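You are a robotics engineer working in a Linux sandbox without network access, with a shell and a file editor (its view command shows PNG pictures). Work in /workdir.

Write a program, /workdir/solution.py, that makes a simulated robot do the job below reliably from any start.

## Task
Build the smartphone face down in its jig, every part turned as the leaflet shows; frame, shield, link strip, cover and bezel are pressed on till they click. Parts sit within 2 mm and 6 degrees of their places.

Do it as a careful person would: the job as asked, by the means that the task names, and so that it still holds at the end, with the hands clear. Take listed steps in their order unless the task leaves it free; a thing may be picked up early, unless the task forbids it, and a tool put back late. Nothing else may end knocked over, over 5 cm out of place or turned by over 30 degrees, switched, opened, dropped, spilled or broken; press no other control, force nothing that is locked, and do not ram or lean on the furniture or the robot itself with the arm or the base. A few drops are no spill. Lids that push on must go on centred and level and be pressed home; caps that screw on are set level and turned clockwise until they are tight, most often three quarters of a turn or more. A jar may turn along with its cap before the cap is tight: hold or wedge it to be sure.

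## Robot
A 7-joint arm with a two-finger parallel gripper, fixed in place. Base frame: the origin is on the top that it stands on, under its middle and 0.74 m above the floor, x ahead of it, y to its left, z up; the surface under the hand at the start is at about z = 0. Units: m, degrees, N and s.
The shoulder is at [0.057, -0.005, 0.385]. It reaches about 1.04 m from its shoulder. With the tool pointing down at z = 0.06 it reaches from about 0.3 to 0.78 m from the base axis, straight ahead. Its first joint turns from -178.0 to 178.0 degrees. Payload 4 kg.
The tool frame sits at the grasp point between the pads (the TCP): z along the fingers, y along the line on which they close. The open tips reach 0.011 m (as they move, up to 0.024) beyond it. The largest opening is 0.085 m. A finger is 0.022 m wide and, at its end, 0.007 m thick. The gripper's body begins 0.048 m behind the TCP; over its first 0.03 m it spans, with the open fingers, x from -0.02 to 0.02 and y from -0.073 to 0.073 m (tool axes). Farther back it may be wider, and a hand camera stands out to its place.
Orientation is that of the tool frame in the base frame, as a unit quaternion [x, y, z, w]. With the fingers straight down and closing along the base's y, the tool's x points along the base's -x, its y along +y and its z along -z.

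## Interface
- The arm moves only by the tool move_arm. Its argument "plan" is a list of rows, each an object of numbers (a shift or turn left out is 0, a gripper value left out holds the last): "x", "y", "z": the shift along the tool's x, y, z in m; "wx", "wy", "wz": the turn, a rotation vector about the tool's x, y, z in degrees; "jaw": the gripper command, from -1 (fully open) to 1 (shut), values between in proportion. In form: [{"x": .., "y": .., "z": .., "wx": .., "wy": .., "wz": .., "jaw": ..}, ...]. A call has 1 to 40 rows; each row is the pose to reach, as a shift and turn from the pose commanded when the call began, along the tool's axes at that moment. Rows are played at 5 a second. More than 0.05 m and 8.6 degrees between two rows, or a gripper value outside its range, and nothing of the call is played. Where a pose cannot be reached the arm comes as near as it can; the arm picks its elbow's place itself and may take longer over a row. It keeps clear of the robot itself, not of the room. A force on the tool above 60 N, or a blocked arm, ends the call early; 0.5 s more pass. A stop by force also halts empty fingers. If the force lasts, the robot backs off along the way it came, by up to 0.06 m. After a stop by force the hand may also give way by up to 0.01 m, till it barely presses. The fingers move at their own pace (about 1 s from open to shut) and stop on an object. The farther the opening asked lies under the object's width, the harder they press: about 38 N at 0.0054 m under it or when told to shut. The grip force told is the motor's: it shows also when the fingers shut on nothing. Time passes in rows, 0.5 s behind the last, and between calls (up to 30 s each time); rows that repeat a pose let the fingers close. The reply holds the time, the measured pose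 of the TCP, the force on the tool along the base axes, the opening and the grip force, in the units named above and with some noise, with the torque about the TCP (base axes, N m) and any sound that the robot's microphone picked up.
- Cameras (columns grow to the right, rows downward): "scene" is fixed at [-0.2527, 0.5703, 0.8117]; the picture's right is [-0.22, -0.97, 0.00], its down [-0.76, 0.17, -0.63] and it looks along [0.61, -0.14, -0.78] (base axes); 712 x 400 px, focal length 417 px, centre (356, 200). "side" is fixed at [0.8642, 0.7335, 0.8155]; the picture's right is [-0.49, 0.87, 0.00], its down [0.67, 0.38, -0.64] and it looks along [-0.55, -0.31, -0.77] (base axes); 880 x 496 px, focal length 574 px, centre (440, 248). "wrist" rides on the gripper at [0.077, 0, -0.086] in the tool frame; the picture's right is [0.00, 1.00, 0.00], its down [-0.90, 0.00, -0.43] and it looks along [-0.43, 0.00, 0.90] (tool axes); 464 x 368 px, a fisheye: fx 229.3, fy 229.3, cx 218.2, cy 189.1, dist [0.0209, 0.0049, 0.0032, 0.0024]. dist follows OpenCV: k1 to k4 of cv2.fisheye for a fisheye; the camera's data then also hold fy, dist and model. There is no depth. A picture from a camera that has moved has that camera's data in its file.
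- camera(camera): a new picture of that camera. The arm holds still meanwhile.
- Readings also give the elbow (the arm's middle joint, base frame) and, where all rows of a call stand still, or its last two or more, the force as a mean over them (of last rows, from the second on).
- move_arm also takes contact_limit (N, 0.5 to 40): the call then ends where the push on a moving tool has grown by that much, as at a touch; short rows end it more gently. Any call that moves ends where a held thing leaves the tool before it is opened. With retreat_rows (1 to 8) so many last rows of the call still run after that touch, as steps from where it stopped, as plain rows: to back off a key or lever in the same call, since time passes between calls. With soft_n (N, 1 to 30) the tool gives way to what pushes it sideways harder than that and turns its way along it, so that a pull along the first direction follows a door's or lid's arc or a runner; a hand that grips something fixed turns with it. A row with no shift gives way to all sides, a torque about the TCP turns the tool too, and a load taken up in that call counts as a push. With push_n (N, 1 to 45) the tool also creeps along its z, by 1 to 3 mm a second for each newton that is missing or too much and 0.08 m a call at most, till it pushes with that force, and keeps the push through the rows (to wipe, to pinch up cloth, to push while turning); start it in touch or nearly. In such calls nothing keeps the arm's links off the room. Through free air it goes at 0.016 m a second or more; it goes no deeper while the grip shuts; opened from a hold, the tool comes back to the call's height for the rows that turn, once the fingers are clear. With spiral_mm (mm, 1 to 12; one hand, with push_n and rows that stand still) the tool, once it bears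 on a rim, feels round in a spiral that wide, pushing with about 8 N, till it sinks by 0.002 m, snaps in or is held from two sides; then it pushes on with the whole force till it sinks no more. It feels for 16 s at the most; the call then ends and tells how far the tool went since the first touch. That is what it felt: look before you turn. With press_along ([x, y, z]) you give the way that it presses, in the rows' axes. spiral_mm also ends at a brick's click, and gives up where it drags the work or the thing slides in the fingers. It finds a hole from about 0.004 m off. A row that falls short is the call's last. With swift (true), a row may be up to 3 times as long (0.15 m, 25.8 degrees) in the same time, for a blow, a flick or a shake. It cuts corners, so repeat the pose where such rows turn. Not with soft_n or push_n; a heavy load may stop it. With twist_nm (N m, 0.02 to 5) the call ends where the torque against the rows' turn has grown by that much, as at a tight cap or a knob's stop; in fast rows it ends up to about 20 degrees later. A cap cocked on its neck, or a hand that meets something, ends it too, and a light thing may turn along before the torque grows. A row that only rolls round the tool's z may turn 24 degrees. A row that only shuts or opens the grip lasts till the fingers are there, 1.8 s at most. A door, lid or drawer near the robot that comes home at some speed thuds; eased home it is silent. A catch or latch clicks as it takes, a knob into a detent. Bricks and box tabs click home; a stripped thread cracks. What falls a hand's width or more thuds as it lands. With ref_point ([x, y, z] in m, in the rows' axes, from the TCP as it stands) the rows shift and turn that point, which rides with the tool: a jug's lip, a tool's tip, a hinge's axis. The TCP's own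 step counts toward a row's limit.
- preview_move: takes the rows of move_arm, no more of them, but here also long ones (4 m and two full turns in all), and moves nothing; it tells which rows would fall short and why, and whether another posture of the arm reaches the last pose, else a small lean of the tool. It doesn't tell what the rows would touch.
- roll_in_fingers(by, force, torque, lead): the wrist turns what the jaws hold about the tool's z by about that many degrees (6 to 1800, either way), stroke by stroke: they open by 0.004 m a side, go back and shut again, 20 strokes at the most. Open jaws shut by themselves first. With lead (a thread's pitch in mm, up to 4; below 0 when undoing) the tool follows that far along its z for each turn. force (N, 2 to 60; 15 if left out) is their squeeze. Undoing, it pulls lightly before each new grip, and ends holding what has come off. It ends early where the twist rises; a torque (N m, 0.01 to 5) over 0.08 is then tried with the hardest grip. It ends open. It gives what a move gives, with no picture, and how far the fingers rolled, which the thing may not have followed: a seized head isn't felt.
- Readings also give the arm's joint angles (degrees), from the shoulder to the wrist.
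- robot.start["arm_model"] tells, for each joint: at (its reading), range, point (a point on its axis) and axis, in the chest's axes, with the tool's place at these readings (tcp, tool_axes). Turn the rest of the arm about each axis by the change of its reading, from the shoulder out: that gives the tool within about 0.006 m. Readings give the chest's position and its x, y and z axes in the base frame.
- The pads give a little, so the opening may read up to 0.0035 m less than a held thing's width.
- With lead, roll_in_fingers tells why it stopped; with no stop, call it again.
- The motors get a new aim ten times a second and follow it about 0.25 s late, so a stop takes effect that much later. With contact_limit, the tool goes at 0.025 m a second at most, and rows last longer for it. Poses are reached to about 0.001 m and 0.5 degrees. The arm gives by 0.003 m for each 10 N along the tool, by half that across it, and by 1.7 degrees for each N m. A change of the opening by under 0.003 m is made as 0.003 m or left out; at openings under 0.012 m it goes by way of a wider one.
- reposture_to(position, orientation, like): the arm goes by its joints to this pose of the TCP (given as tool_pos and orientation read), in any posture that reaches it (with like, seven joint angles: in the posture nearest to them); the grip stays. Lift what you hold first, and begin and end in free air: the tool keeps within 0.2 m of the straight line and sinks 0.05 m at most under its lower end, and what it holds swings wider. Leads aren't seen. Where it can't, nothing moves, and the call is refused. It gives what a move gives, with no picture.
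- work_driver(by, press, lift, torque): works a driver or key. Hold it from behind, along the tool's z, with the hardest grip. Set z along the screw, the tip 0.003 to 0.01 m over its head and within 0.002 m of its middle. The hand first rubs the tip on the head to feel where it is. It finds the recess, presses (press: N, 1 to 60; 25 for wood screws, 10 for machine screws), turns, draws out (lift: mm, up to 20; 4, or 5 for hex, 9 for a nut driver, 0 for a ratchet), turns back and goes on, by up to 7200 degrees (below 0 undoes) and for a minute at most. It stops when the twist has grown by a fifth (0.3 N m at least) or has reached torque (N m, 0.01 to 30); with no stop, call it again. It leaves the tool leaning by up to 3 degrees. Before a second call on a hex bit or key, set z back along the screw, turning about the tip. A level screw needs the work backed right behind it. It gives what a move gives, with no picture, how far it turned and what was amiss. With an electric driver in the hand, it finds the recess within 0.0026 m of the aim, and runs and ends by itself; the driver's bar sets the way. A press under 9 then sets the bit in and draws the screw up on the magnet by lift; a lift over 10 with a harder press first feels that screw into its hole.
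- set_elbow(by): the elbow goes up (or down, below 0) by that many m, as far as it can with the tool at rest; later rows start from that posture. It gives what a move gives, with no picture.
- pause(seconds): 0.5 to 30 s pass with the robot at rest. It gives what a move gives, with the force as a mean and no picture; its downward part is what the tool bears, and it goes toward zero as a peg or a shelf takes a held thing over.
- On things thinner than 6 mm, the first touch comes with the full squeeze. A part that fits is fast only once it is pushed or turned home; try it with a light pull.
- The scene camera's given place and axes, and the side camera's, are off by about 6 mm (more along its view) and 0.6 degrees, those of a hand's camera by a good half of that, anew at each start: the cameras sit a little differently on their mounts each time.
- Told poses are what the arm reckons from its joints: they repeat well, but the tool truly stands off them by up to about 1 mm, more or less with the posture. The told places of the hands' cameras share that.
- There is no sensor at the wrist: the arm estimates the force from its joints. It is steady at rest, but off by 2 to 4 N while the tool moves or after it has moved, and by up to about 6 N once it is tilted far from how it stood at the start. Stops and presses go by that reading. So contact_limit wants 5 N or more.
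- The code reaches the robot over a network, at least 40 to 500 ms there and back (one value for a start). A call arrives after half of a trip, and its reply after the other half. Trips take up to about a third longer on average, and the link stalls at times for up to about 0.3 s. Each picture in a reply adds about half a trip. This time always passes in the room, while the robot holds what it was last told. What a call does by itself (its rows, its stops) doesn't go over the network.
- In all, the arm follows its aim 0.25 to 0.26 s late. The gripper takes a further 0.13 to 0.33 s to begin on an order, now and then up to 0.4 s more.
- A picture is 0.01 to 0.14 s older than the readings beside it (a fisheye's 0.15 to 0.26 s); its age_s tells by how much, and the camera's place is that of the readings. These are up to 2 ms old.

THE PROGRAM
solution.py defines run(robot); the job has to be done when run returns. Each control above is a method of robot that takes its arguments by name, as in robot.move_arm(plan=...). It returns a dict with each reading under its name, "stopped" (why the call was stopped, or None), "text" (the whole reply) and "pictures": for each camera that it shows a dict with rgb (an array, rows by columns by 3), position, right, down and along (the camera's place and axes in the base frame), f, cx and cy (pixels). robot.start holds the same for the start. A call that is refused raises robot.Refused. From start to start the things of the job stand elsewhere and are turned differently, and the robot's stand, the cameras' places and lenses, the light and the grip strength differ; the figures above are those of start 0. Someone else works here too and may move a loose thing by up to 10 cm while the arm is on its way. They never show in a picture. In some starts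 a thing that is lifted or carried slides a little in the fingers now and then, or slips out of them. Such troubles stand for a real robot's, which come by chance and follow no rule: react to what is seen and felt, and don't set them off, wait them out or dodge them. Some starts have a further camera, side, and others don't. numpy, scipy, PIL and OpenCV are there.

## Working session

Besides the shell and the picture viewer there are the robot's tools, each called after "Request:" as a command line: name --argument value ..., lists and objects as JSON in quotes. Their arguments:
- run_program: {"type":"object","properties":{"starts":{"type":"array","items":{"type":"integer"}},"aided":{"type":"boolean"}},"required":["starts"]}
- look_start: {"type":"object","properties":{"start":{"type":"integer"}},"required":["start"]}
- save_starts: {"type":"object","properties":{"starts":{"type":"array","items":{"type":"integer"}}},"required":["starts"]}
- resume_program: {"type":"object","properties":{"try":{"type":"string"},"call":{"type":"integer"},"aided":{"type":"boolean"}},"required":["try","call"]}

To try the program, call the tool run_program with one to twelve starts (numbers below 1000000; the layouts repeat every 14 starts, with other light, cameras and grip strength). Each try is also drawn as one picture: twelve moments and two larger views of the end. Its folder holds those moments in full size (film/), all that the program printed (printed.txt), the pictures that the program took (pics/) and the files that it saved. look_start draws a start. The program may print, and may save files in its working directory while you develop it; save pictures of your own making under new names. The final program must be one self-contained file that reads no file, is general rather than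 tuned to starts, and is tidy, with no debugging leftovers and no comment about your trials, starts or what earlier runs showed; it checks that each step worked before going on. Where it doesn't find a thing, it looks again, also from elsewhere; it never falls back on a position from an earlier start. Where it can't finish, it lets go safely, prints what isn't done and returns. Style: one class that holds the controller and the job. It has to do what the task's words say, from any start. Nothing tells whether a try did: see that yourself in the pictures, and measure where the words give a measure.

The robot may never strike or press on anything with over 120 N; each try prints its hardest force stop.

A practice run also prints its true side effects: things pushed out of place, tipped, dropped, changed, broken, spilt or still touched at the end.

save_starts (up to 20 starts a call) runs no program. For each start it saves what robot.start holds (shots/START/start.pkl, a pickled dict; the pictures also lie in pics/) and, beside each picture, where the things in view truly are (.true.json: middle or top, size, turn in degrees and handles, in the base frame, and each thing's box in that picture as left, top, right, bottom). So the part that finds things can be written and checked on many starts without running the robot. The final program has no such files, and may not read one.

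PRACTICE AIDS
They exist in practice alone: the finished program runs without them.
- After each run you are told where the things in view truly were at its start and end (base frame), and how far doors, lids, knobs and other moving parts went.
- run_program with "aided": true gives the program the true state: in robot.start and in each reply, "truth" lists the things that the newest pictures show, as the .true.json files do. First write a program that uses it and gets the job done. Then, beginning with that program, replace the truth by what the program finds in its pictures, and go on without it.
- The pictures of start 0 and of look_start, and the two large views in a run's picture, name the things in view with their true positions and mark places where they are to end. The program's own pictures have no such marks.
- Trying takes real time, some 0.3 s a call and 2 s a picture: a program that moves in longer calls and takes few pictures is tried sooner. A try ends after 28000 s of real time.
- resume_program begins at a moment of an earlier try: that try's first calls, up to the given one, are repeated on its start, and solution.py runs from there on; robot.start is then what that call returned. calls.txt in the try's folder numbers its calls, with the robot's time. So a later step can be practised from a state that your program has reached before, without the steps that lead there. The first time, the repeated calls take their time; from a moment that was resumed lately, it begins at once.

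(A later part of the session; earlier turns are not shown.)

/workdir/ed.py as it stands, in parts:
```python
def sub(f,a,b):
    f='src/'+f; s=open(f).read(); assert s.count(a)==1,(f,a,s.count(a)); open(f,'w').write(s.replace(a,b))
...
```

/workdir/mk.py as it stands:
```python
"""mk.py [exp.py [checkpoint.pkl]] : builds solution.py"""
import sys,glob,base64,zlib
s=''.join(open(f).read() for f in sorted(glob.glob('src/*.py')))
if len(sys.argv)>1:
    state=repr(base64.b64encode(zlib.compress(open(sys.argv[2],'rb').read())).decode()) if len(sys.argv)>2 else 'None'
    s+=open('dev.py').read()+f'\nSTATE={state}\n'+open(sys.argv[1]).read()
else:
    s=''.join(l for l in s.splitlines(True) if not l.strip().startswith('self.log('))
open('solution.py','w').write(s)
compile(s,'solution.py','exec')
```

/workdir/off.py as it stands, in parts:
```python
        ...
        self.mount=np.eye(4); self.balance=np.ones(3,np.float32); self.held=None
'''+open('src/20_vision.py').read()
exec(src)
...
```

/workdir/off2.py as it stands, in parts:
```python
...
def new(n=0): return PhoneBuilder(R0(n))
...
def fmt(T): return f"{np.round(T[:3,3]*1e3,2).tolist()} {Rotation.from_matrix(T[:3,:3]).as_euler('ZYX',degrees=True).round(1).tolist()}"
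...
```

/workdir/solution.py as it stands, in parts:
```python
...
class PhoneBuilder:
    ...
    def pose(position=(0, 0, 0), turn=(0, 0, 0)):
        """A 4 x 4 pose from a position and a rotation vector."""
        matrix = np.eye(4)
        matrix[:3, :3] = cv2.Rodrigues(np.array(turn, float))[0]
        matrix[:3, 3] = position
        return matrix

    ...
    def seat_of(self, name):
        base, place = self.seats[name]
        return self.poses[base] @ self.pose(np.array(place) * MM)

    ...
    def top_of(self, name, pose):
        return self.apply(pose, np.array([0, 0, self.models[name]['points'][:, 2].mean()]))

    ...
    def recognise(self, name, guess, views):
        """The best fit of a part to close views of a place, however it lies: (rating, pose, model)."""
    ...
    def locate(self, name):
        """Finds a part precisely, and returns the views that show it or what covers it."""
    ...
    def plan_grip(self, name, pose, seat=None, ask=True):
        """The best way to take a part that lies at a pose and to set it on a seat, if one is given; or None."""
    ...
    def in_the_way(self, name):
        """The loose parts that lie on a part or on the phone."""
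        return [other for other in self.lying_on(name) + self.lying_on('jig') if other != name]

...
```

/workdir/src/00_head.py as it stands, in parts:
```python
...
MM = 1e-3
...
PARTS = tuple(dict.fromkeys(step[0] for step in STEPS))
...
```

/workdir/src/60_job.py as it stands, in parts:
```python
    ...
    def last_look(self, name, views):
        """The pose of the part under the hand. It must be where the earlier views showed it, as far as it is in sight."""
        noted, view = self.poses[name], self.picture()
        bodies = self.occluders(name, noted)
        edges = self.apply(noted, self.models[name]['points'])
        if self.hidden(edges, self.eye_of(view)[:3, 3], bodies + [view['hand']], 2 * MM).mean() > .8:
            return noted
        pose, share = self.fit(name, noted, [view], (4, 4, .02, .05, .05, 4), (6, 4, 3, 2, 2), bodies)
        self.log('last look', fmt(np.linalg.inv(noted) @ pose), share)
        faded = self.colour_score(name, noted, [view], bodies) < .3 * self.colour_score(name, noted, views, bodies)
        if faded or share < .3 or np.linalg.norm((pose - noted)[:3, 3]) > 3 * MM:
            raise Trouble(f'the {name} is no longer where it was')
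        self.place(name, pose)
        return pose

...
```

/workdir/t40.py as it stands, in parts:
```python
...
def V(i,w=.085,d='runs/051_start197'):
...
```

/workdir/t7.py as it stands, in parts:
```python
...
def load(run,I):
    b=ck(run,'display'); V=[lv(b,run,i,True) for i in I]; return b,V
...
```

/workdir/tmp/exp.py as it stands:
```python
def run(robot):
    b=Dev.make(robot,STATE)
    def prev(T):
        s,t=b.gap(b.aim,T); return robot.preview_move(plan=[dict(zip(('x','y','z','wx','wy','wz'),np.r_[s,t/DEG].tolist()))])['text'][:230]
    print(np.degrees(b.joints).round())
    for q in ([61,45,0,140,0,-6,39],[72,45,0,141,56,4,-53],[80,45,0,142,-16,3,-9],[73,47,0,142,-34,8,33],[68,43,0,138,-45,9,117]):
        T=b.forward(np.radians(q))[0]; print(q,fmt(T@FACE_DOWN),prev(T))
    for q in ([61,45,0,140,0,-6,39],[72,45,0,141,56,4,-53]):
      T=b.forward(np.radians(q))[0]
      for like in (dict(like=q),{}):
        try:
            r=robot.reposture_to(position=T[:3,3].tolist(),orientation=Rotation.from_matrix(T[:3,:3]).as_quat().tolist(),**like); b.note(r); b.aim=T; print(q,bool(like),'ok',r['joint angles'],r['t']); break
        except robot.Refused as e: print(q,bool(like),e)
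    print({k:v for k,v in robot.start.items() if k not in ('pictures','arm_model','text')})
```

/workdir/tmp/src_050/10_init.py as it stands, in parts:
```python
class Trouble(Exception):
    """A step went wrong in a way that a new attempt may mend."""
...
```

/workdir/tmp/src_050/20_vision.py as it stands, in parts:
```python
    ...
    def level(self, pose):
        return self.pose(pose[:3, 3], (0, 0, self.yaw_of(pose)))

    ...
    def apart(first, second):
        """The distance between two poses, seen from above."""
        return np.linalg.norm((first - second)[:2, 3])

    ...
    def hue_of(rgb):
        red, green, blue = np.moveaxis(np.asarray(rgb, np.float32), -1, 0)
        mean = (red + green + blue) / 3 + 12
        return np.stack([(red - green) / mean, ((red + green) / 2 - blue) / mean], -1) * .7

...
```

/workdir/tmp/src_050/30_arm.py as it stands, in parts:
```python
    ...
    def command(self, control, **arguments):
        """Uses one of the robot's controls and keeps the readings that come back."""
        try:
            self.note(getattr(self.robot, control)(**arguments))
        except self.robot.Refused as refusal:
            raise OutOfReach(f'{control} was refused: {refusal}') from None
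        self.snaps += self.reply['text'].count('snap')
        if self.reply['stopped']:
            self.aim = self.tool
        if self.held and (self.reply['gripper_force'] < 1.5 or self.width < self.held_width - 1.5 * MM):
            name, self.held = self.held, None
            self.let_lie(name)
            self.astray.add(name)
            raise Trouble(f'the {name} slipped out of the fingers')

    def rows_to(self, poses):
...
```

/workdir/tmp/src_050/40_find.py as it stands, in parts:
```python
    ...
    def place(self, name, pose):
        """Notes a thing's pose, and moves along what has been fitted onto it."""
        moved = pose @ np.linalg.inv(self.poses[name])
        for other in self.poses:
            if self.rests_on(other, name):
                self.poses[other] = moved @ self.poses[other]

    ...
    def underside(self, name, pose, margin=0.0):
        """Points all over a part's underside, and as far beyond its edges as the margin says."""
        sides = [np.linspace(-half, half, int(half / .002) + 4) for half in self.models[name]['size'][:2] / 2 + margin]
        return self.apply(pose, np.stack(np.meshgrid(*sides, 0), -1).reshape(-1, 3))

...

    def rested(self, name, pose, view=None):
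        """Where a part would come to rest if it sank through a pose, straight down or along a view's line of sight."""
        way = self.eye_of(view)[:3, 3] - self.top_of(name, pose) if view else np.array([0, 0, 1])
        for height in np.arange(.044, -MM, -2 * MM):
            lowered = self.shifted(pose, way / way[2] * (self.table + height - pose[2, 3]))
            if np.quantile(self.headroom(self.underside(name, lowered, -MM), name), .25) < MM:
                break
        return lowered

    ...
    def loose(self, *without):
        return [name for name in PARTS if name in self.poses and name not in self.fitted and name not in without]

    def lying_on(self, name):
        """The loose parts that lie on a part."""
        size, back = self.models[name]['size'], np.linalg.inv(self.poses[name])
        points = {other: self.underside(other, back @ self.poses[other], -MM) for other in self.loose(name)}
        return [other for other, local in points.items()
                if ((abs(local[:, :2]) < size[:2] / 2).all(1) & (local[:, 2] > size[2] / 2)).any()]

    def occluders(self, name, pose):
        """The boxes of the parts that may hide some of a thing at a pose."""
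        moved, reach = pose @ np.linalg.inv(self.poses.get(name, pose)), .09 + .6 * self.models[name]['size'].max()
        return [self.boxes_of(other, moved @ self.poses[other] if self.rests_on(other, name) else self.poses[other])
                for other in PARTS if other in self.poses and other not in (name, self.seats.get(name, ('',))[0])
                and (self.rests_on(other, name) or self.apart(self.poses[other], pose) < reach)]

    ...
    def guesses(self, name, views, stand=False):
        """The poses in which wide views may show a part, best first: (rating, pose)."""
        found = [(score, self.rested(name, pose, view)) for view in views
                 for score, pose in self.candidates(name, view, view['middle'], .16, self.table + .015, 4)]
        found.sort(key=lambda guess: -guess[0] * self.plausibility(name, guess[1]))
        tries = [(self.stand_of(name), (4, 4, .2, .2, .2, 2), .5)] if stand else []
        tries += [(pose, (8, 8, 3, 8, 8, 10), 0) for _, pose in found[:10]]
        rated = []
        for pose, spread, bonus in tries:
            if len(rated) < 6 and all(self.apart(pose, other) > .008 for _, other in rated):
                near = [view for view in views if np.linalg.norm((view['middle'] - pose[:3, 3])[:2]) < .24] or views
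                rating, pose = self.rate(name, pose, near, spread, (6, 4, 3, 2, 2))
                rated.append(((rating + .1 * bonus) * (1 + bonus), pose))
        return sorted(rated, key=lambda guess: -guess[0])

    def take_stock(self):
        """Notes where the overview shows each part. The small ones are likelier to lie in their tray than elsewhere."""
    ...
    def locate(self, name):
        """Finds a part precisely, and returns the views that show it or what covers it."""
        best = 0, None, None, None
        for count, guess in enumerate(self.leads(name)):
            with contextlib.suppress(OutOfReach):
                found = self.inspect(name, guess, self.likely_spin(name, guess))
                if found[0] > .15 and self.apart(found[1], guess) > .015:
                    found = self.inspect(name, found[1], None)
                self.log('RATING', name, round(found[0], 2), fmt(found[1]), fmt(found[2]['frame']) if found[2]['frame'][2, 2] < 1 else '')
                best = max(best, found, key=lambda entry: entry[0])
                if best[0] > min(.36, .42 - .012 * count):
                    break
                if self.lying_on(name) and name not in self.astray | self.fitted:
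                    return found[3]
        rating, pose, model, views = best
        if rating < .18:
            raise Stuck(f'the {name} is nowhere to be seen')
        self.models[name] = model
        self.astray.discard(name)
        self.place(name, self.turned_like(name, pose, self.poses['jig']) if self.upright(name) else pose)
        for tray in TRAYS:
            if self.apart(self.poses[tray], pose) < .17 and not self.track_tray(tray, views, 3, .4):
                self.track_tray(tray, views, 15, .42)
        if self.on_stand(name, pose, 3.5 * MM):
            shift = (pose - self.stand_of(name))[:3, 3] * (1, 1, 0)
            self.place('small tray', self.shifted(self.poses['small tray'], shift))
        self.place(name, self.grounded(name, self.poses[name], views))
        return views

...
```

```bash
cd /workdir && cp -r src tmp/src_051 && cat > p62.py <<'E'
from ed import sub
f='src/40_find.py'
sub(f,"""            if len(rated) < 6 and all(self.apart(pose, other) > .008 for _, other in rated):
""","""            if all(rating < .3 or self.apart(pose, other) > .008 for rating, other in rated):
""")
sub(f,"""    def rested(self, name, pose, view=None):
""","""    def rested(self, name, pose, view=None, without=()):
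""")
sub(f,"""self.underside(name, lowered, -MM), name), .25) < MM:""","""self.underside(name, lowered, -MM), name, *without), .25) < MM:""")
sub(f,"""    def occluders(self, name, pose):
""",'''    def bury(self, name):
        """Notes that a part which cannot be made out lies under the loose parts round it, and on none of them."""
        if any(name in self.lying_on(other) for other in self.loose(name)):
            self.place(name, self.rested(name, self.level(self.poses[name]), without=self.loose()))

    def occluders(self, name, pose):
''')
sub(f,"""                if self.lying_on(name) and name not in self.astray | self.fitted:
                    return found[3]
""","""                if self.lying_on(name) and name not in self.astray | self.fitted:
                    self.bury(name)
                    return found[3]
""")
sub('src/60_job.py',"""            raise Trouble(f'the {name} is no longer where it was')
""","""            self.astray.add(name)
            raise Trouble(f'the {name} is no longer where it was')
""")
sub('src/20_vision.py',"mean = (red + green + blue) / 3 + 12","mean = np.maximum(red + green + blue, 0) / 3 + 12")
E
python3 p62.py && grep -n "astray" src/*.py | cut -c1-170
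cat > t44.py <<'E'
"""old vs new stock take on the saved first checkpoints"""
from off2 import *
part=int(sys.argv[1])
fs=[sorted(glob.glob(d+'/ck_*_display.pkl')) for d in sorted(glob.glob('runs/04[345]_start*')+glob.glob('runs/05[02]_start*'))]
fs=[f[0] for f in fs if f][part::2]
b=new()
for f in fs:
    ck=pickle.load(open(f,'rb')); b.__dict__.update({k:v for k,v in ck.items() if k!='atts'})
    old=dict(b.poses)
    mut=lambda:[(a,c) for a in PARTS for c in b.lying_on(a) if a in b.lying_on(c) and a<c]
    m0=mut()
    b.poses={k:v for k,v in old.items() if k not in PARTS}
    t=time.process_time(); b.take_stock(); t=time.process_time()-t
    d=[(n,fmt(old[n]),fmt(b.poses[n])) for n in PARTS if np.linalg.norm((old[n]-b.poses[n])[:3,3])>.003]
    print(f.split('/')[1],round(t),'mutual',m0,mut(),*d,flush=True)
E
(timeout 500 python3 t44.py 0 > tmp/s0.txt 2>&1 &  timeout 500 python3 t44.py 1 > tmp/s1.txt 2>&1; wait); cat tmp/s0.txt tmp/s1.txt | cut -c1-330
```

```text
043_start138 13 mutual [] []
043_start140 13 mutual [] []
043_start142 13 mutual [] []
043_start144 14 mutual [] []
043_start146 10 mutual [] []
043_start148 14 mutual [] []
044_start150 14 mutual [] []
044_start152 14 mutual [] []
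044_start154 14 mutual [] []
044_start156 13 mutual [] []
044_start158 13 mutual [] []
044_start160 13 mutual [] []
045_start162 13 mutual [] []
045_start164 13 mutual [] []
045_start166 13 mutual [] []
045_start168 12 mutual [] []
045_start171 13 mutual [] []
045_start173 13 mutual [] []
050_start185 13 mutual [] []
050_start187 13 mutual [] []
050_start189 13 mutual [] []
050_start191 14 mutual [] []
050_start193 14 mutual [] []
050_start195 14 mutual [] []
043_start139 13 mutual [] []
043_start141 13 mutual [('cover', 'frame')] [('cover', 'frame')]
043_start143 13 mutual [] []
043_start145 14 mutual [] []
043_start147 11 mutual [] []
043_start149 14 mutual [] []
044_start151 14 mutual [] []
044_start153 14 mutual [] []
044_start155 14 mutual [] []
044_start157 14 mutual [] []
044_start159 13 mutual [] []
044_start161 13 mutual [] []
045_start163 12 mutual [] []
045_start165 13 mutual [] []
045_start167 13 mutual [] []
045_start170 13 mutual [] []
045_start172 13 mutual [] []
050_start174 11 mutual [] []
050_start186 13 mutual [] []
050_start188 14 mutual [] []
050_start190 13 mutual [] []
050_start192 14 mutual [] []
050_start194 15 mutual [] []
052_start197 14 mutual [('cover', 'frame')] [('cover', 'frame')]
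Traceback (most recent call last):
  File "/workdir/p62.py", line 3, in <module>
    sub(f,"""            if len(rated) < 6 and all(self.apart(pose, other) > .008 for _, other in rated):
    ~~~^^^^^^^^^^^^^^^^^^^^^^^^^^^^^^^^^^^^^^^^^^^^^^^^^^^^^^^^^^^^^^^^^^^^^^^^^^^^^^^^^^^^^^^^^^^^^^^^^^
    ""","""            if all(rating < .3 or self.apart(pose, other) > .008 for rating, other in rated):
    ^^^^^^^^^^^^^^^^^^^^^^^^^^^^^^^^^^^^^^^^^^^^^^^^^^^^^^^^^^^^^^^^^^^^^^^^^^^^^^^^^^^^^^^^^^^^^^^^^^^^
    """)
    ^^^^
  File "/workdir/ed.py", line 2, in sub
    f='src/'+f; s=open(f).read(); assert s.count(a)==1,(f,a,s.count(a)); open(f,'w').write(s.replace(a,b))
                  ~~~~^^^
FileNotFoundError: [Errno 2] No such file or directory: 'src/src/40_find.py'
```

```bash
cd /workdir && sed -i "s#'src/#'#g" p62.py && python3 p62.py && diff -r tmp/src_051 src; grep -n "astray" src/*.py | cut -c1-170
(timeout 560 python3 t44.py 0 > tmp/s0.txt 2>&1 &  timeout 560 python3 t44.py 1 > tmp/s1.txt 2>&1; wait); cat tmp/s0.txt tmp/s1.txt | wc -l; cat tmp/s0.txt tmp/s1.txt | grep -v 'mutual \[\] \[\]$' | cut -c1-400
```

```text
diff -r tmp/src_051/20_vision.py src/20_vision.py
199c199
<         mean = (red + green + blue) / 3 + 12
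---
>         mean = np.maximum(red + green + blue, 0) / 3 + 12
diff -r tmp/src_051/40_find.py src/40_find.py
177c177
<     def rested(self, name, pose, view=None):
---
>     def rested(self, name, pose, view=None, without=()):
182c182
<             if np.quantile(self.headroom(self.underside(name, lowered, -MM), name), .25) < MM:
---
>             if np.quantile(self.headroom(self.underside(name, lowered, -MM), name, *without), .25) < MM:
205a206,210
>     def bury(self, name):
>         """Notes that a part which cannot be made out lies under the loose parts round it, and on none of them."""
>         if any(name in self.lying_on(other) for other in self.loose(name)):
>             self.place(name, self.rested(name, self.level(self.poses[name]), without=self.loose()))
> 
259c264
<             if len(rated) < 6 and all(self.apart(pose, other) > .008 for _, other in rated):
---
>             if all(rating < .3 or self.apart(pose, other) > .008 for rating, other in rated):
403a409
>                     self.bury(name)
diff -r tmp/src_051/60_job.py src/60_job.py
14a15
>             self.astray.add(name)
src/10_init.py:24:        self.fitted, self.astray = set(), set()
src/30_arm.py:108:            self.astray.add(name)
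src/40_find.py:408:                if self.lying_on(name) and name not in self.astray | self.fitted:
src/40_find.py:415:        self.astray.discard(name)
src/60_job.py:15:            self.astray.add(name)
src/60_job.py:333:                for other in sorted(self.astray - {name}):
48
043_start141 15 mutual [('cover', 'frame')] [('cover', 'frame')] ('battery', '[127.1, 473.76, 1.0] [-114.8, -5.6, 5.2]', '[114.92, 444.87, 5.89] [-110.4, -16.4, 4.3]')
052_start197 15 mutual [('cover', 'frame')] [('cover', 'frame')]
```

```bash
cd /workdir && cat > t45.py <<'E'
from t43 import *
print('battery',fmt(b.poses['battery']))
b.poses['battery']=b.pose((.7629,.4166,.0146))@np.block([[Rotation.from_euler('ZYX',(159.1,-6.5,13.7),degrees=True).as_matrix(),np.zeros((3,1))],[np.zeros((1,3)),np.ones((1,1))]])
seq={'frame':(114,117),'battery':(121,124),'cover':(121,124)}
def insp(name,guess,spin):
    vs=[dict(V(i),middle=b.top_of(name,guess)) for i in seq[name]]
    return (*b.recognise(name,guess,vs),vs)
b.inspect=insp; b.likely_spin=lambda *a:None
b.locate('frame')
for k in range(4):
    w=b.in_the_way('frame'); print('in the way',w)
    if not w: break
    b.locate(w[0]); print('  ',w[0],fmt(b.poses[w[0]]), w[0] in b.in_the_way('frame'))
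p=b.plan_grip('frame',b.poses['frame'],b.seat_of('frame'),ask=False); print(p and (p['cost'],p['bite']))
E
python3 t45.py; python3 mk.py && wc -l solution.py && grep -nE 'self\.log|fmt\(|pickle|truth|open\(' solution.py; awk 'length>124' solution.py | wc -l; cp solution.py tmp/final_053.py
```

```text
battery [116.34, 444.78, 5.48] [-110.5, -16.2, 4.2]
RATING frame 0.53 [753.77, 398.32, 11.72] [-25.3, 0.0, -0.0] 
in the way ['battery', 'cover']
RATING battery 0.15 [744.3, 388.71, 20.56] [-115.7, -0.0, -0.0] 
   battery [762.9, 416.6, 3.66] [159.9, 0.0, 0.0] False
in the way ['cover']
RATING cover 0.28 [778.64, 372.22, 18.76] [3.2, 30.0, -0.2] 
   cover [777.22, 379.05, 3.66] [3.3, 0.0, 0.0] False
in the way []
None
1829 solution.py
0
```

Request:
run_program --starts '[197,208,209,210,211,212,213,214,215,216,217,218]'

```text
start 197: the program ran to its end; ended at 1202 s after 961 calls; force stops 1, the hardest at 60 N; side effects: none; picture: runs/053_start197/film.png
truly, at the start (base frame, m): display panel middle [0.569, 0.312, 0.013], turned 28.0 degrees; black loudspeaker middle [0.21, 0.325, 0.014], turned -180.0 degrees; blue charging board middle [0.156, 0.325, 0.013], turned -180.0 degrees; vibration motor middle [0.16, 0.387, 0.014], turned -180.0 degrees; green main board middle [0.205, 0.263, 0.014], turned -180.0 degrees; white earpiece middle [0.308, 0.387, 0.014], turned -180.0 degrees; gold camera middle [0.258, 0.387, 0.014], turned -180.0 degrees; silver camera middle [0.21, 0.387, 0.015], turned -180.0 degrees; flat phone battery middle [0.116, 0.445, 0.01], turned -111.0 degrees; phone frame middle [0.754, 0.4, 0.016], turned -25.0 degrees; copper shield middle [0.132, 0.263, 0.012], turned -180.0 degrees; orange link strip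 middle [0.092, 0.353, 0.012], turned -180.0 degrees; teal phone cover middle [0.779, 0.384, 0.009], turned -177.0 degrees; camera bezel middle [0.28, 0.339, 0.013], turned -180.0 degrees; smartphone leaflet middle [0.493, 0.029, 0.133], turned 177.0 degrees; phone jig middle [0.44, 0.305, 0.013], turned 180.0 degrees
truly, at the end (base frame, m): display panel middle [0.44, 0.305, 0.022], turned 180.0 degrees; black loudspeaker middle [0.459, 0.356, 0.028], turned -180.0 degrees; blue charging board middle [0.439, 0.356, 0.028], turned 180.0 degrees; vibration motor middle [0.42, 0.356, 0.028], turned -180.0 degrees; green main board middle [0.44, 0.275, 0.029], turned -180.0 degrees; white earpiece middle [0.456, 0.253, 0.028], turned -180.0 degrees; gold camera middle [0.437, 0.253, 0.029], turned -179.0 degrees; silver camera middle [0.421, 0.253, 0.029], turned -180.0 degrees; flat phone battery middle [0.44, 0.319, 0.028], turned -180.0 degrees; phone frame middle [0.44, 0.305, 0.025], turned -180.0 degrees; copper shield middle [0.456, 0.276, 0.032], turned 178.0 degrees; orange link strip middle [0.439, 0.318, 0.031], turned 179.0 degrees; teal phone cover middle [0.44, 0.305, 0.031], turned -180.0 degrees; camera bezel middle [0.43, 0.253, 0.037], turned 180.0 degrees; phone jig middle [0.44, 0.305, 0.013], turned -180.0 degrees; smartphone leaflet middle [0.493, 0.029, 0.133], turned 177.0 degrees
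the fingers missed the battery; trying again
the fingers missed the battery; trying again
the fingers missed the battery; trying again
the fingers missed the battery; trying again
the phone is built

start 208: the program ran to its end; ended at 1092 s after 802 calls; force stops 1, the hardest at 60 N; side effects: none; picture: runs/053_start208/film.png
truly, at the start (base frame, m): display panel middle [0.629, 0.308, 0.013], turned 178.0 degrees; black loudspeaker middle [0.251, 0.324, 0.014], turned 178.0 degrees; blue charging board middle [0.197, 0.326, 0.013], turned 178.0 degrees; vibration motor middle [0.203, 0.388, 0.014], turned 178.0 degrees; green main board middle [0.244, 0.262, 0.014], turned 178.0 degrees; white earpiece middle [0.351, 0.383, 0.014], turned 178.0 degrees; gold camera middle [0.301, 0.384, 0.014], turned 178.0 degrees; silver camera middle [0.253, 0.386, 0.015], turned 178.0 degrees; flat phone battery middle [0.579, 0.466, 0.002], turned -73.0 degrees; phone frame middle [0.727, 0.363, 0.013], turned 129.0 degrees; copper shield middle [0.171, 0.264, 0.012], turned 178.0 degrees; orange link strip middle [0.134, 0.356, 0.012], turned 178.0 degrees; teal phone cover middle [0.814, 0.299, 0.009], turned 177.0 degrees; camera bezel middle [0.322, 0.336, 0.013], turned 178.0 degrees; blue parts tray middle [0.241, 0.324, 0.007], turned 178.0 degrees; smartphone leaflet middle [0.426, 0.054, 0.133], turned 173.0 degrees
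truly, at the end (base frame, m): display panel middle [0.49, 0.305, 0.022], turned -180.0 degrees; black loudspeaker middle [0.509, 0.356, 0.028], turned -180.0 degrees; blue charging board middle [0.489, 0.356, 0.028], turned -180.0 degrees; vibration motor middle [0.471, 0.357, 0.028], turned 180.0 degrees; green main board middle [0.49, 0.276, 0.029], turned -180.0 degrees; white earpiece middle [0.506, 0.253, 0.028], turned -179.0 degrees; gold camera middle [0.487, 0.253, 0.029], turned 180.0 degrees; silver camera middle [0.472, 0.253, 0.029], turned -180.0 degrees; flat phone battery middle [0.491, 0.319, 0.028], turned 180.0 degrees; phone frame middle [0.49, 0.305, 0.025], turned -180.0 degrees; copper shield middle [0.506, 0.276, 0.032], turned 178.0 degrees; orange link strip middle [0.489, 0.318, 0.032], turned 180.0 degrees; teal phone cover middle [0.49, 0.305, 0.031], turned -180.0 degrees; camera bezel middle [0.48, 0.253, 0.037], turned 180.0 degrees; phone jig middle [0.49, 0.305, 0.013], turned -180.0 degrees; blue parts tray middle [0.722, 0.304, 0.006], turned 177.0 degrees
the phone is built

start 209: the program ran to its end; ended at 9214 s after 6394 calls; force stops 0; side effects: none; picture: runs/053_start209/film.png
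truly, at the start (base frame, m): display panel middle [0.603, 0.403, 0.012], turned 17.0 degrees; black loudspeaker middle [0.193, 0.33, 0.014], turned -180.0 degrees; blue charging board middle [0.139, 0.33, 0.013], turned -180.0 degrees; vibration motor middle [0.143, 0.392, 0.014], turned -180.0 degrees; green main board middle [0.188, 0.268, 0.014], turned -180.0 degrees; white earpiece middle [0.291, 0.392, 0.014], turned -180.0 degrees; gold camera middle [0.241, 0.392, 0.014], turned -180.0 degrees; silver camera middle [0.193, 0.392, 0.015], turned -180.0 degrees; flat phone battery middle [-0.026, 0.356, 0.002], turned 132.0 degrees; phone frame middle [0.749, 0.286, 0.015], turned 155.0 degrees; copper shield middle [0.123, 0.282, 0.01], turned -52.0 degrees; orange link strip middle [0.075, 0.357, 0.012], turned -180.0 degrees; teal phone cover middle [0.799, 0.321, 0.009], turned -174.0 degrees; camera bezel middle [0.263, 0.344, 0.013], turned -180.0 degrees; blue parts tray middle [0.183, 0.33, 0.007], turned -180.0 degrees
truly, at the end (base frame, m): display panel middle [0.44, 0.305, 0.022], turned -180.0 degrees; black loudspeaker middle [0.459, 0.357, 0.028], turned 180.0 degrees; blue charging board middle [0.439, 0.357, 0.028], turned 180.0 degrees; vibration motor middle [0.421, 0.357, 0.028], turned 180.0 degrees; green main board middle [0.217, 0.269, 0.014], turned -177.0 degrees; white earpiece middle [0.456, 0.253, 0.028], turned 180.0 degrees; gold camera middle [0.437, 0.253, 0.029], turned -180.0 degrees; silver camera middle [0.422, 0.253, 0.029], turned 180.0 degrees; flat phone battery middle [-0.026, 0.356, 0.002], turned 132.0 degrees; phone frame middle [0.44, 0.305, 0.026], turned 180.0 degrees; copper shield middle [0.155,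 0.281, 0.01], turned -41.0 degrees; orange link strip middle [0.099, 0.354, 0.012], turned -178.0 degrees; teal phone cover middle [0.799, 0.321, 0.009], turned -174.0 degrees; camera bezel middle [0.291, 0.349, 0.013], turned -177.0 degrees; phone jig middle [0.44, 0.305, 0.013], turned 180.0 degrees; blue parts tray middle [0.212, 0.331, 0.007], turned -177.0 degrees
looking for the loudspeaker
looking for the silver camera
looking for the gold camera
looking for the earpiece
looking for the battery
the battery is no longer where it was; trying again
looking for the battery
the fingers missed the battery; trying again
looking for the battery
the battery is no longer where it was; trying again
looking for the battery
the battery is no longer where it was; trying again
looking for the battery
the fingers missed the battery; trying again
looking for the battery
the fingers missed the battery; trying again
looking for the battery
the battery is no longer where it was; trying again
looking for the battery
the battery is no longer where it was; trying again
looking for the battery
the battery is no longer where it was; trying again
looking for the battery
the battery is no longer where it was; trying again
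looking for the battery
the fingers missed the battery; trying again
looking for the battery
the fingers missed the battery; trying again
looking for the battery
the battery is no longer where it was; trying again
looking for the battery
the battery is no longer where it was; trying again
looking for the battery
the fingers missed the battery; trying again
looking for the battery
the battery is no longer where it was; trying again
looking for the battery
the fingers missed the battery; trying again
looking for the battery
the battery is no longer where it was; trying again
looking for the battery
the battery is no longer where it was; trying again
looking for the battery
the fingers missed the battery; trying again
looking for the battery
the battery is no longer where it was; trying again
looking for the battery
the battery is no longer where it was; trying again
looking for the battery
the battery is no longer where it was; trying again
looking for the battery
the battery is no longer where it was; trying again
looking for the battery
the fingers missed the battery; trying again
looking for the battery
the battery is no longer where it was; trying again
the battery could not be put in its place; not done: battery, main board, shield, link strip, cover, bezel

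start 210: the program ran to its end; ended at 1140 s after 824 calls; force stops 2, the hardest at 60 N; side effects: none; picture: runs/053_start210/film.png
truly, at the start (base frame, m): display panel middle [0.196, 0.511, 0.007], turned -97.0 degrees; black loudspeaker middle [0.11, 0.375, 0.014], turned 180.0 degrees; blue charging board middle [0.056, 0.375, 0.013], turned 180.0 degrees; vibration motor middle [0.06, 0.437, 0.014], turned 180.0 degrees; green main board middle [0.105, 0.313, 0.014], turned 180.0 degrees; white earpiece middle [0.208, 0.437, 0.014], turned 180.0 degrees; gold camera middle [0.158, 0.437, 0.014], turned 180.0 degrees; silver camera middle [0.11, 0.437, 0.015], turned 180.0 degrees; flat phone battery middle [0.395, 0.505, 0.002], turned -87.0 degrees; phone frame middle [0.586, 0.417, 0.014], turned 108.0 degrees; copper shield middle [0.032, 0.313, 0.012], turned 180.0 degrees; orange link strip middle [-0.008, 0.403, 0.012], turned 180.0 degrees; teal phone cover middle [0.668, 0.354, 0.009], turned -176.0 degrees; camera bezel middle [0.18, 0.389, 0.013], turned 180.0 degrees; smartphone leaflet middle [0.384, 0.065, 0.133], turned -166.0 degrees; blue parts tray middle [0.576, 0.348, 0.006], turned -176.0 degrees
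truly, at the end (base frame, m): display panel middle [0.34, 0.355, 0.022], turned 180.0 degrees; black loudspeaker middle [0.359, 0.406, 0.028], turned -180.0 degrees; blue charging board middle [0.339, 0.406, 0.028], turned 180.0 degrees; vibration motor middle [0.321, 0.406, 0.028], turned 180.0 degrees; green main board middle [0.34, 0.325, 0.029], turned 180.0 degrees; white earpiece middle [0.356, 0.303, 0.028], turned 180.0 degrees; gold camera middle [0.337, 0.303, 0.029], turned 179.0 degrees; silver camera middle [0.321, 0.303, 0.029], turned -180.0 degrees; flat phone battery middle [0.34, 0.369, 0.028], turned 180.0 degrees; phone frame middle [0.34, 0.355, 0.025], turned 180.0 degrees; copper shield middle [0.355, 0.325, 0.032], turned 180.0 degrees; orange link strip middle [0.339, 0.368, 0.031], turned 179.0 degrees; teal phone cover middle [0.34, 0.355, 0.031], turned 180.0 degrees; camera bezel middle [0.329, 0.303, 0.037], turned 180.0 degrees; phone jig middle [0.34, 0.355, 0.013], turned 180.0 degrees; smartphone leaflet middle [0.384, 0.065, 0.133], turned -166.0 degrees
the phone is built

start 211: the program ran to its end; ended at 1341 s after 892 calls; force stops 1, the hardest at 60 N; side effects: none; picture: runs/053_start211/film.png
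truly, at the start (base frame, m): display panel middle [0.569, 0.312, 0.013], turned 28.0 degrees; black loudspeaker middle [0.21, 0.325, 0.014], turned -180.0 degrees; blue charging board middle [0.156, 0.325, 0.013], turned -180.0 degrees; vibration motor middle [0.16, 0.387, 0.014], turned -180.0 degrees; green main board middle [0.205, 0.263, 0.014], turned -180.0 degrees; white earpiece middle [0.308, 0.387, 0.014], turned -180.0 degrees; gold camera middle [0.258, 0.387, 0.014], turned -180.0 degrees; silver camera middle [0.21, 0.387, 0.015], turned -180.0 degrees; flat phone battery middle [0.116, 0.445, 0.01], turned -111.0 degrees; phone frame middle [0.754, 0.4, 0.016], turned -25.0 degrees; copper shield middle [0.132, 0.263, 0.012], turned -180.0 degrees; orange link strip middle [0.092, 0.353, 0.012], turned -180.0 degrees; teal phone cover middle [0.779, 0.384, 0.009], turned -177.0 degrees; camera bezel middle [0.28, 0.339, 0.013], turned -180.0 degrees; blue parts tray middle [0.2, 0.325, 0.007], turned -180.0 degrees
truly, at the end (base frame, m): display panel middle [0.44, 0.305, 0.022], turned 180.0 degrees; black loudspeaker middle [0.459, 0.356, 0.028], turned -180.0 degrees; blue charging board middle [0.439, 0.356, 0.028], turned -180.0 degrees; vibration motor middle [0.42, 0.356, 0.028], turned -180.0 degrees; green main board middle [0.44, 0.275, 0.029], turned 180.0 degrees; white earpiece middle [0.455, 0.253, 0.028], turned -180.0 degrees; gold camera middle [0.437, 0.253, 0.029], turned 180.0 degrees; silver camera middle [0.421, 0.253, 0.029], turned 179.0 degrees; flat phone battery middle [0.44, 0.318, 0.028], turned 180.0 degrees; phone frame middle [0.44, 0.305, 0.025], turned 180.0 degrees; copper shield middle [0.456, 0.275,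 0.032], turned 180.0 degrees; orange link strip middle [0.439, 0.318, 0.031], turned 179.0 degrees; teal phone cover middle [0.44, 0.305, 0.031], turned 180.0 degrees; camera bezel middle [0.429, 0.253, 0.037], turned 180.0 degrees; phone jig middle [0.44, 0.305, 0.013], turned -180.0 degrees; smartphone leaflet middle [0.493, 0.029, 0.133], turned 177.0 degrees
the fingers missed the battery; trying again
the fingers missed the shield; trying again
the phone is built

start 212: the program ran to its end; ended at 1492 s after 1034 calls; force stops 0; side effects: none; picture: runs/053_start212/film.png
truly, at the start (base frame, m): display panel middle [0.704, -0.203, 0.013], turned 104.0 degrees; black loudspeaker middle [0.408, 0.052, 0.014], turned 140.0 degrees; blue charging board middle [0.366, 0.086, 0.013], turned 140.0 degrees; vibration motor middle [0.408, 0.131, 0.014], turned 140.0 degrees; green main board middle [0.364, 0.007, 0.014], turned 140.0 degrees; white earpiece middle [0.523, 0.037, 0.014], turned 140.0 degrees; gold camera middle [0.484, 0.069, 0.014], turned 140.0 degrees; silver camera middle [0.447, 0.1, 0.015], turned 140.0 degrees; flat phone battery middle [0.438, 0.217, 0.002], turned -156.0 degrees; phone frame middle [0.823, -0.282, 0.015], turned 149.0 degrees; copper shield middle [0.427, -0.025, 0.012], turned -165.0 degrees; orange link strip middle [0.334, 0.148, 0.012], turned 140.0 degrees; teal phone cover middle [0.856, -0.34, 0.009], turned 149.0 degrees; camera bezel middle [0.47, 0.018, 0.013], turned 140.0 degrees; phone jig middle [0.562, -0.131, 0.013], turned 135.0 degrees; smartphone leaflet middle [0.333, -0.254, 0.133], turned 133.0 degrees
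truly, at the end (base frame, m): display panel middle [0.562, -0.13, 0.022], turned 135.0 degrees; black loudspeaker middle [0.612, -0.107, 0.028], turned 135.0 degrees; blue charging board middle [0.598, -0.093, 0.028], turned 134.0 degrees; vibration motor middle [0.585, -0.08, 0.028], turned 133.0 degrees; green main board middle [0.541, -0.151, 0.029], turned 135.0 degrees; white earpiece middle [0.537, -0.178, 0.028], turned 135.0 degrees; gold camera middle [0.523, -0.165, 0.029], turned 135.0 degrees; silver camera middle [0.512, -0.153, 0.029], turned 135.0 degrees; flat phone battery middle [0.572, -0.12, 0.028], turned 135.0 degrees; phone frame middle [0.562, -0.13, 0.025], turned 135.0 degrees; copper shield middle [0.552, -0.162, 0.032], turned 135.0 degrees; orange link strip middle [0.571, -0.12, 0.032], turned 135.0 degrees; teal phone cover middle [0.562, -0.13, 0.031], turned 135.0 degrees; camera bezel middle [0.518, -0.16, 0.037], turned 134.0 degrees; phone jig middle [0.562, -0.131, 0.013], turned 135.0 degrees; smartphone leaflet middle [0.333, -0.254, 0.133], turned 133.0 degrees
the display slipped out of the fingers; trying again
the phone is built

start 213: the program ran to its end; ended at 2746 s after 1669 calls; force stops 1, the hardest at 60 N; side effects: none; picture: runs/053_start213/film.png
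truly, at the start (base frame, m): display panel middle [0.68, -0.176, 0.013], turned -79.0 degrees; black loudspeaker middle [0.343, 0.046, 0.014], turned 135.0 degrees; blue charging board middle [0.305, 0.084, 0.013], turned 135.0 degrees; vibration motor middle [0.351, 0.125, 0.014], turned 135.0 degrees; green main board middle [0.296, 0.006, 0.014], turned 135.0 degrees; white earpiece middle [0.456, 0.021, 0.014], turned 135.0 degrees; gold camera middle [0.421, 0.056, 0.014], turned 135.0 degrees; silver camera middle [0.387, 0.09, 0.015], turned 135.0 degrees; flat phone battery middle [0.558, 0.059, 0.002], turned 177.0 degrees; phone frame middle [0.762, -0.3, 0.016], turned 130.0 degrees; copper shield middle [0.345, -0.033, 0.01], turned -148.0 degrees; orange link strip middle [0.279, 0.149, 0.012], turned 135.0 degrees; teal phone cover middle [0.775, -0.335, 0.009], turned 148.0 degrees; camera bezel middle [0.402, 0.007, 0.013], turned 135.0 degrees; phone jig middle [0.491, -0.131, 0.013], turned 135.0 degrees; blue parts tray middle [0.336, 0.053, 0.007], turned 135.0 degrees
truly, at the end (base frame, m): display panel middle [0.492, -0.131, 0.022], turned 135.0 degrees; black loudspeaker middle [0.541, -0.108, 0.028], turned 135.0 degrees; blue charging board middle [0.528, -0.093, 0.028], turned 135.0 degrees; vibration motor middle [0.515, -0.08, 0.028], turned 135.0 degrees; green main board middle [0.472, -0.151, 0.029], turned 135.0 degrees; white earpiece middle [0.466, -0.179, 0.028], turned 135.0 degrees; gold camera middle [0.453, -0.165, 0.029], turned 135.0 degrees; silver camera middle [0.444, -0.152, 0.033], turned 135.0 degrees; flat phone battery middle [0.502, -0.121, 0.028], turned 135.0 degrees; phone frame middle [0.492, -0.131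, 0.026], turned 135.0 degrees; copper shield middle [0.483, -0.162, 0.032], turned 134.0 degrees; orange link strip middle [0.501, -0.12, 0.032], turned 135.0 degrees; teal phone cover middle [0.775, -0.335, 0.009], turned 149.0 degrees; camera bezel middle [0.402, 0.007, 0.013], turned 135.0 degrees; blue parts tray middle [0.697, -0.287, 0.006], turned 148.0 degrees; phone jig middle [0.492, -0.131, 0.013], turned 135.0 degrees
looking for the silver camera
the silver camera is no longer where it was; trying again
the silver camera is no longer where it was; trying again
the silver camera is no longer where it was; trying again
the silver camera is no longer where it was; trying again
the silver camera is no longer where it was; trying again
the silver camera is no longer where it was; trying again
the silver camera is no longer where it was; trying again
the silver camera is no longer where it was; trying again
the fingers missed the silver camera; trying again
the silver camera is no longer where it was; trying again
the silver camera is no longer where it was; trying again
the silver camera is no longer where it was; trying again
the silver camera is no longer where it was; trying again
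the fingers missed the silver camera; trying again
the fingers missed the silver camera; trying again
the silver camera is no longer where it was; trying again
the silver camera is no longer where it was; trying again
looking for the silver camera
the fingers missed the silver camera; trying again
looking for the silver camera
the fingers missed the silver camera; trying again
looking for the silver camera
the silver camera is no longer where it was; trying again
the silver camera is no longer where it was; trying again
the silver camera is no longer where it was; trying again
the silver camera is no longer where it was; trying again
the silver camera is no longer where it was; trying again
the silver camera is no longer where it was; trying again
looking for the silver camera
the fingers missed the silver camera; trying again
the silver camera could not be put in its place; not done: silver camera, cover, bezel

start 214: the program ran to its end; ended at 1299 s after 861 calls; force stops 0; side effects: none; picture: runs/053_start214/film.png
truly, at the start (base frame, m): display panel middle [0.765, -0.184, 0.009], turned -54.0 degrees; black loudspeaker middle [0.414, 0.046, 0.014], turned 135.0 degrees; blue charging board middle [0.375, 0.084, 0.013], turned 135.0 degrees; vibration motor middle [0.422, 0.125, 0.014], turned 135.0 degrees; green main board middle [0.366, 0.006, 0.014], turned 135.0 degrees; white earpiece middle [0.527, 0.021, 0.014], turned 135.0 degrees; gold camera middle [0.491, 0.056, 0.014], turned 135.0 degrees; silver camera middle [0.457, 0.09, 0.015], turned 135.0 degrees; flat phone battery middle [0.579, 0.072, 0.008], turned -175.0 degrees; phone frame middle [0.726, -0.366, 0.013], turned 101.0 degrees; copper shield middle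 [0.315, 0.057, 0.012], turned 135.0 degrees; orange link strip middle [0.35, 0.149, 0.012], turned 135.0 degrees; teal phone cover middle [0.809, -0.419, 0.009], turned 134.0 degrees; camera bezel middle [0.473, 0.007, 0.013], turned 135.0 degrees; smartphone leaflet middle [0.332, -0.275, 0.133], turned 143.0 degrees; phone jig middle [0.562, -0.131, 0.013], turned 135.0 degrees
truly, at the end (base frame, m): display panel middle [0.562, -0.131, 0.022], turned 135.0 degrees; black loudspeaker middle [0.612, -0.108, 0.028], turned 134.0 degrees; blue charging board middle [0.598, -0.094, 0.028], turned 135.0 degrees; vibration motor middle [0.585, -0.08, 0.028], turned 135.0 degrees; green main board middle [0.542, -0.151, 0.029], turned 135.0 degrees; white earpiece middle [0.537, -0.178, 0.028], turned 135.0 degrees; gold camera middle [0.523, -0.165, 0.029], turned 135.0 degrees; silver camera middle [0.512, -0.154, 0.029], turned 135.0 degrees; flat phone battery middle [0.572, -0.121, 0.028], turned 135.0 degrees; phone frame middle [0.562, -0.131, 0.025], turned 135.0 degrees; orange link strip middle [0.571, -0.12, 0.032], turned 134.0 degrees; teal phone cover middle [0.562, -0.131, 0.031], turned 135.0 degrees; camera bezel middle [0.518, -0.16, 0.037], turned 135.0 degrees; phone jig middle [0.562, -0.131, 0.013], turned 135.0 degrees; smartphone leaflet middle [0.332, -0.275, 0.133], turned 143.0 degrees; blue parts tray middle [0.745, -0.353, 0.006], turned 134.0 degrees
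the phone is built

start 215: the program ran to its end; ended at 2035 s after 1073 calls; force stops 0; side effects: none; picture: runs/053_start215/film.png
truly, at the start (base frame, m): display panel middle [0.869, -0.303, 0.015], turned -179.0 degrees; black loudspeaker middle [0.412, 0.051, 0.014], turned 137.0 degrees; blue charging board middle [0.372, 0.088, 0.013], turned 137.0 degrees; vibration motor middle [0.417, 0.13, 0.014], turned 137.0 degrees; green main board middle [0.366, 0.009, 0.014], turned 137.0 degrees; white earpiece middle [0.526, 0.03, 0.014], turned 137.0 degrees; gold camera middle [0.489, 0.064, 0.014], turned 137.0 degrees; silver camera middle [0.454, 0.097, 0.015], turned 137.0 degrees; flat phone battery middle [0.396, 0.232, 0.01], turned -79.0 degrees; phone frame middle [0.728, -0.204, 0.013], turned -57.0 degrees; copper shield middle [0.313, 0.058, 0.012], turned 137.0 degrees; orange link strip middle [0.344, 0.152, 0.012], turned 137.0 degrees; teal phone cover middle [0.853, -0.3, 0.009], turned 156.0 degrees; camera bezel middle [0.473, 0.014, 0.013], turned 137.0 degrees; blue parts tray middle [0.405, 0.058, 0.007], turned 137.0 degrees; phone jig middle [0.562, -0.131, 0.013], turned 135.0 degrees
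truly, at the end (base frame, m): display panel middle [0.562, -0.131, 0.022], turned 135.0 degrees; black loudspeaker middle [0.612, -0.108, 0.028], turned 135.0 degrees; blue charging board middle [0.598, -0.094, 0.028], turned 135.0 degrees; vibration motor middle [0.585, -0.08, 0.028], turned 135.0 degrees; green main board middle [0.542, -0.151, 0.029], turned 135.0 degrees; white earpiece middle [0.536, -0.179, 0.028], turned 135.0 degrees; gold camera middle [0.523, -0.165, 0.029], turned 135.0 degrees; silver camera middle [0.512, -0.154, 0.029], turned 135.0 degrees; flat phone battery middle [0.572, -0.121, 0.028], turned 135.0 degrees; phone frame middle [0.562, -0.131, 0.025], turned 135.0 degrees; copper shield middle [0.552, -0.162, 0.032], turned 135.0 degrees; orange link strip middle [0.571, -0.121, 0.032], turned 135.0 degrees; teal phone cover middle [0.562, -0.131, 0.031], turned 135.0 degrees; camera bezel middle [0.518, -0.16, 0.037], turned 135.0 degrees; phone jig middle [0.562, -0.131, 0.013], turned 135.0 degrees; smartphone leaflet middle [0.356, -0.304, 0.133], turned 147.0 degrees
the phone is built

start 216: the program ran to its end; ended at 158 s after 107 calls; force stops 0; side effects: none; picture: runs/053_start216/film.png
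truly, at the start (base frame, m): display panel middle [0.451, 0.46, 0.008], turned 61.0 degrees; black loudspeaker middle [0.151, 0.326, 0.014], turned 178.0 degrees; blue charging board middle [0.097, 0.327, 0.013], turned 178.0 degrees; vibration motor middle [0.103, 0.389, 0.014], turned 178.0 degrees; green main board middle [0.144, 0.264, 0.014], turned 178.0 degrees; white earpiece middle [0.251, 0.385, 0.014], turned 178.0 degrees; gold camera middle [0.201, 0.386, 0.014], turned 178.0 degrees; silver camera middle [0.153, 0.388, 0.015], turned 178.0 degrees; flat phone battery middle [0.347, 0.451, 0.002], turned 58.0 degrees; phone frame middle [0.599, 0.303, 0.013], turned 90.0 degrees; copper shield middle [0.203, 0.269, 0.009], turned 140.0 degrees; orange link strip middle [0.034, 0.357, 0.012], turned 178.0 degrees; teal phone cover middle [0.726, 0.336, 0.009], turned -178.0 degrees; camera bezel middle [0.221, 0.337, 0.013], turned 178.0 degrees; phone jig middle [0.39, 0.305, 0.013], turned 180.0 degrees; blue parts tray middle [0.141, 0.326, 0.007], turned 178.0 degrees
truly, at the end (base frame, m): display panel middle [0.451, 0.46, 0.008], turned 61.0 degrees; black loudspeaker middle [0.151, 0.326, 0.014], turned 178.0 degrees; blue charging board middle [0.097, 0.327, 0.013], turned 178.0 degrees; vibration motor middle [0.103, 0.389, 0.014], turned 178.0 degrees; green main board middle [0.144, 0.264, 0.014], turned 178.0 degrees; white earpiece middle [0.251, 0.385, 0.014], turned 178.0 degrees; gold camera middle [0.201, 0.386, 0.014], turned 178.0 degrees; silver camera middle [0.153, 0.388, 0.015], turned 178.0 degrees; flat phone battery middle [0.347, 0.451, 0.002], turned 58.0 degrees; phone frame middle [0.599, 0.303, 0.013], turned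 90.0 degrees; copper shield middle [0.203, 0.269, 0.009], turned 140.0 degrees; orange link strip middle [0.034, 0.357, 0.012], turned 178.0 degrees; teal phone cover middle [0.726, 0.336, 0.009], turned -178.0 degrees; camera bezel middle [0.221, 0.337, 0.013], turned 178.0 degrees; phone jig middle [0.39, 0.305, 0.013], turned 180.0 degrees; blue parts tray middle [0.634, 0.332, 0.006], turned -178.0 degrees
the views of the jig do not agree; not done: display, frame, motor, charging board, loudspeaker, silver camera, gold camera, earpiece, battery, main board, shield, link strip, cover, bezel

start 217: the program ran to its end; ended at 1555 s after 1280 calls; force stops 1, the hardest at 60 N; side effects: none; picture: runs/053_start217/film.png
truly, at the start (base frame, m): display panel middle [0.582, 0.227, 0.013], turned 97.0 degrees; black loudspeaker middle [0.16, 0.325, 0.014], turned 180.0 degrees; blue charging board middle [0.106, 0.325, 0.013], turned 180.0 degrees; vibration motor middle [0.11, 0.387, 0.014], turned 180.0 degrees; green main board middle [0.155, 0.263, 0.014], turned 180.0 degrees; white earpiece middle [0.258, 0.387, 0.014], turned 180.0 degrees; gold camera middle [0.208, 0.387, 0.014], turned 180.0 degrees; silver camera middle [0.16, 0.387, 0.015], turned 180.0 degrees; flat phone battery middle [-0.017, 0.316, 0.01], turned 154.0 degrees; phone frame middle [0.669, 0.373, 0.014], turned -56.0 degrees; copper shield middle [0.082, 0.263, 0.012], turned 180.0 degrees; orange link strip middle [0.042, 0.353, 0.012], turned 180.0 degrees; teal phone cover middle [0.762, 0.343, 0.009], turned -172.0 degrees; camera bezel middle [0.23, 0.339, 0.013], turned 180.0 degrees; smartphone leaflet middle [0.423, 0.016, 0.133], turned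 174.0 degrees; phone jig middle [0.39, 0.305, 0.013], turned 180.0 degrees
truly, at the end (base frame, m): display panel middle [0.39, 0.305, 0.022], turned -180.0 degrees; black loudspeaker middle [0.409, 0.357, 0.028], turned 180.0 degrees; blue charging board middle [0.39, 0.357, 0.028], turned 180.0 degrees; vibration motor middle [0.37, 0.357, 0.028], turned -180.0 degrees; green main board middle [0.39, 0.276, 0.029], turned 180.0 degrees; white earpiece middle [0.406, 0.254, 0.028], turned -180.0 degrees; gold camera middle [0.388, 0.254, 0.029], turned -180.0 degrees; silver camera middle [0.372, 0.253, 0.029], turned -180.0 degrees; flat phone battery middle [0.391, 0.319, 0.028], turned -180.0 degrees; phone frame middle [0.39, 0.305, 0.025], turned -180.0 degrees; copper shield middle [0.406, 0.276, 0.032], turned -1.0 degrees; orange link strip middle [0.389, 0.319, 0.031], turned 180.0 degrees; teal phone cover middle [0.39, 0.305, 0.031], turned -180.0 degrees; camera bezel middle [0.38, 0.253, 0.037], turned 180.0 degrees; phone jig middle [0.39, 0.305, 0.013], turned -180.0 degrees; smartphone leaflet middle [0.423, 0.016, 0.133], turned 174.0 degrees
looking for the battery
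the shield is no longer where it was; trying again
the shield slipped out of the fingers; trying again
the phone is built

start 218: the program ran to its end; ended at 1295 s after 924 calls; force stops 0; side effects: none; picture: runs/053_start218/film.png
truly, at the start (base frame, m): display panel middle [0.681, 0.004, 0.011], turned -42.0 degrees; black loudspeaker middle [0.343, 0.187, 0.014], turned 135.0 degrees; blue charging board middle [0.305, 0.226, 0.013], turned 135.0 degrees; vibration motor middle [0.351, 0.267, 0.014], turned 135.0 degrees; green main board middle [0.296, 0.147, 0.014], turned 135.0 degrees; white earpiece middle [0.456, 0.162, 0.014], turned 135.0 degrees; gold camera middle [0.421, 0.197, 0.014], turned 135.0 degrees; silver camera middle [0.387, 0.231, 0.015], turned 135.0 degrees; flat phone battery middle [0.512, -0.136, 0.009], turned 44.0 degrees; phone frame middle [0.764, -0.132, 0.015], turned -40.0 degrees; copper shield middle [0.345, 0.113, 0.009], turned 38.0 degrees; orange link strip middle [0.279, 0.291, 0.012], turned 135.0 degrees; teal phone cover middle [0.762, -0.197, 0.009], turned 140.0 degrees; camera bezel middle [0.402, 0.148, 0.013], turned 135.0 degrees; blue parts tray middle [0.336, 0.194, 0.007], turned 135.0 degrees; phone jig middle [0.491, 0.011, 0.013], turned 135.0 degrees
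truly, at the end (base frame, m): display panel middle [0.491, 0.01, 0.022], turned 135.0 degrees; black loudspeaker middle [0.541, 0.034, 0.028], turned 135.0 degrees; blue charging board middle [0.527, 0.048, 0.028], turned 134.0 degrees; vibration motor middle [0.513, 0.061, 0.028], turned 134.0 degrees; green main board middle [0.47, -0.01, 0.029], turned 135.0 degrees; white earpiece middle [0.466, -0.037, 0.028], turned 135.0 degrees; gold camera middle [0.452, -0.024, 0.029], turned 135.0 degrees; silver camera middle [0.441, -0.013, 0.029], turned 135.0 degrees; flat phone battery middle [0.501, 0.02, 0.028], turned 135.0 degrees; phone frame middle [0.491, 0.011, 0.025], turned 135.0 degrees; copper shield middle [0.481, -0.021, 0.032], turned -46.0 degrees; orange link strip middle [0.5, 0.02, 0.031], turned 135.0 degrees; teal phone cover middle [0.491, 0.011, 0.031], turned 135.0 degrees; camera bezel middle [0.447, -0.019, 0.037], turned -45.0 degrees; phone jig middle [0.491, 0.011, 0.013], turned 135.0 degrees; smartphone leaflet middle [0.311, -0.219, 0.133], turned 123.0 degrees
the bezel slipped out of the fingers; trying again
the phone is built
```

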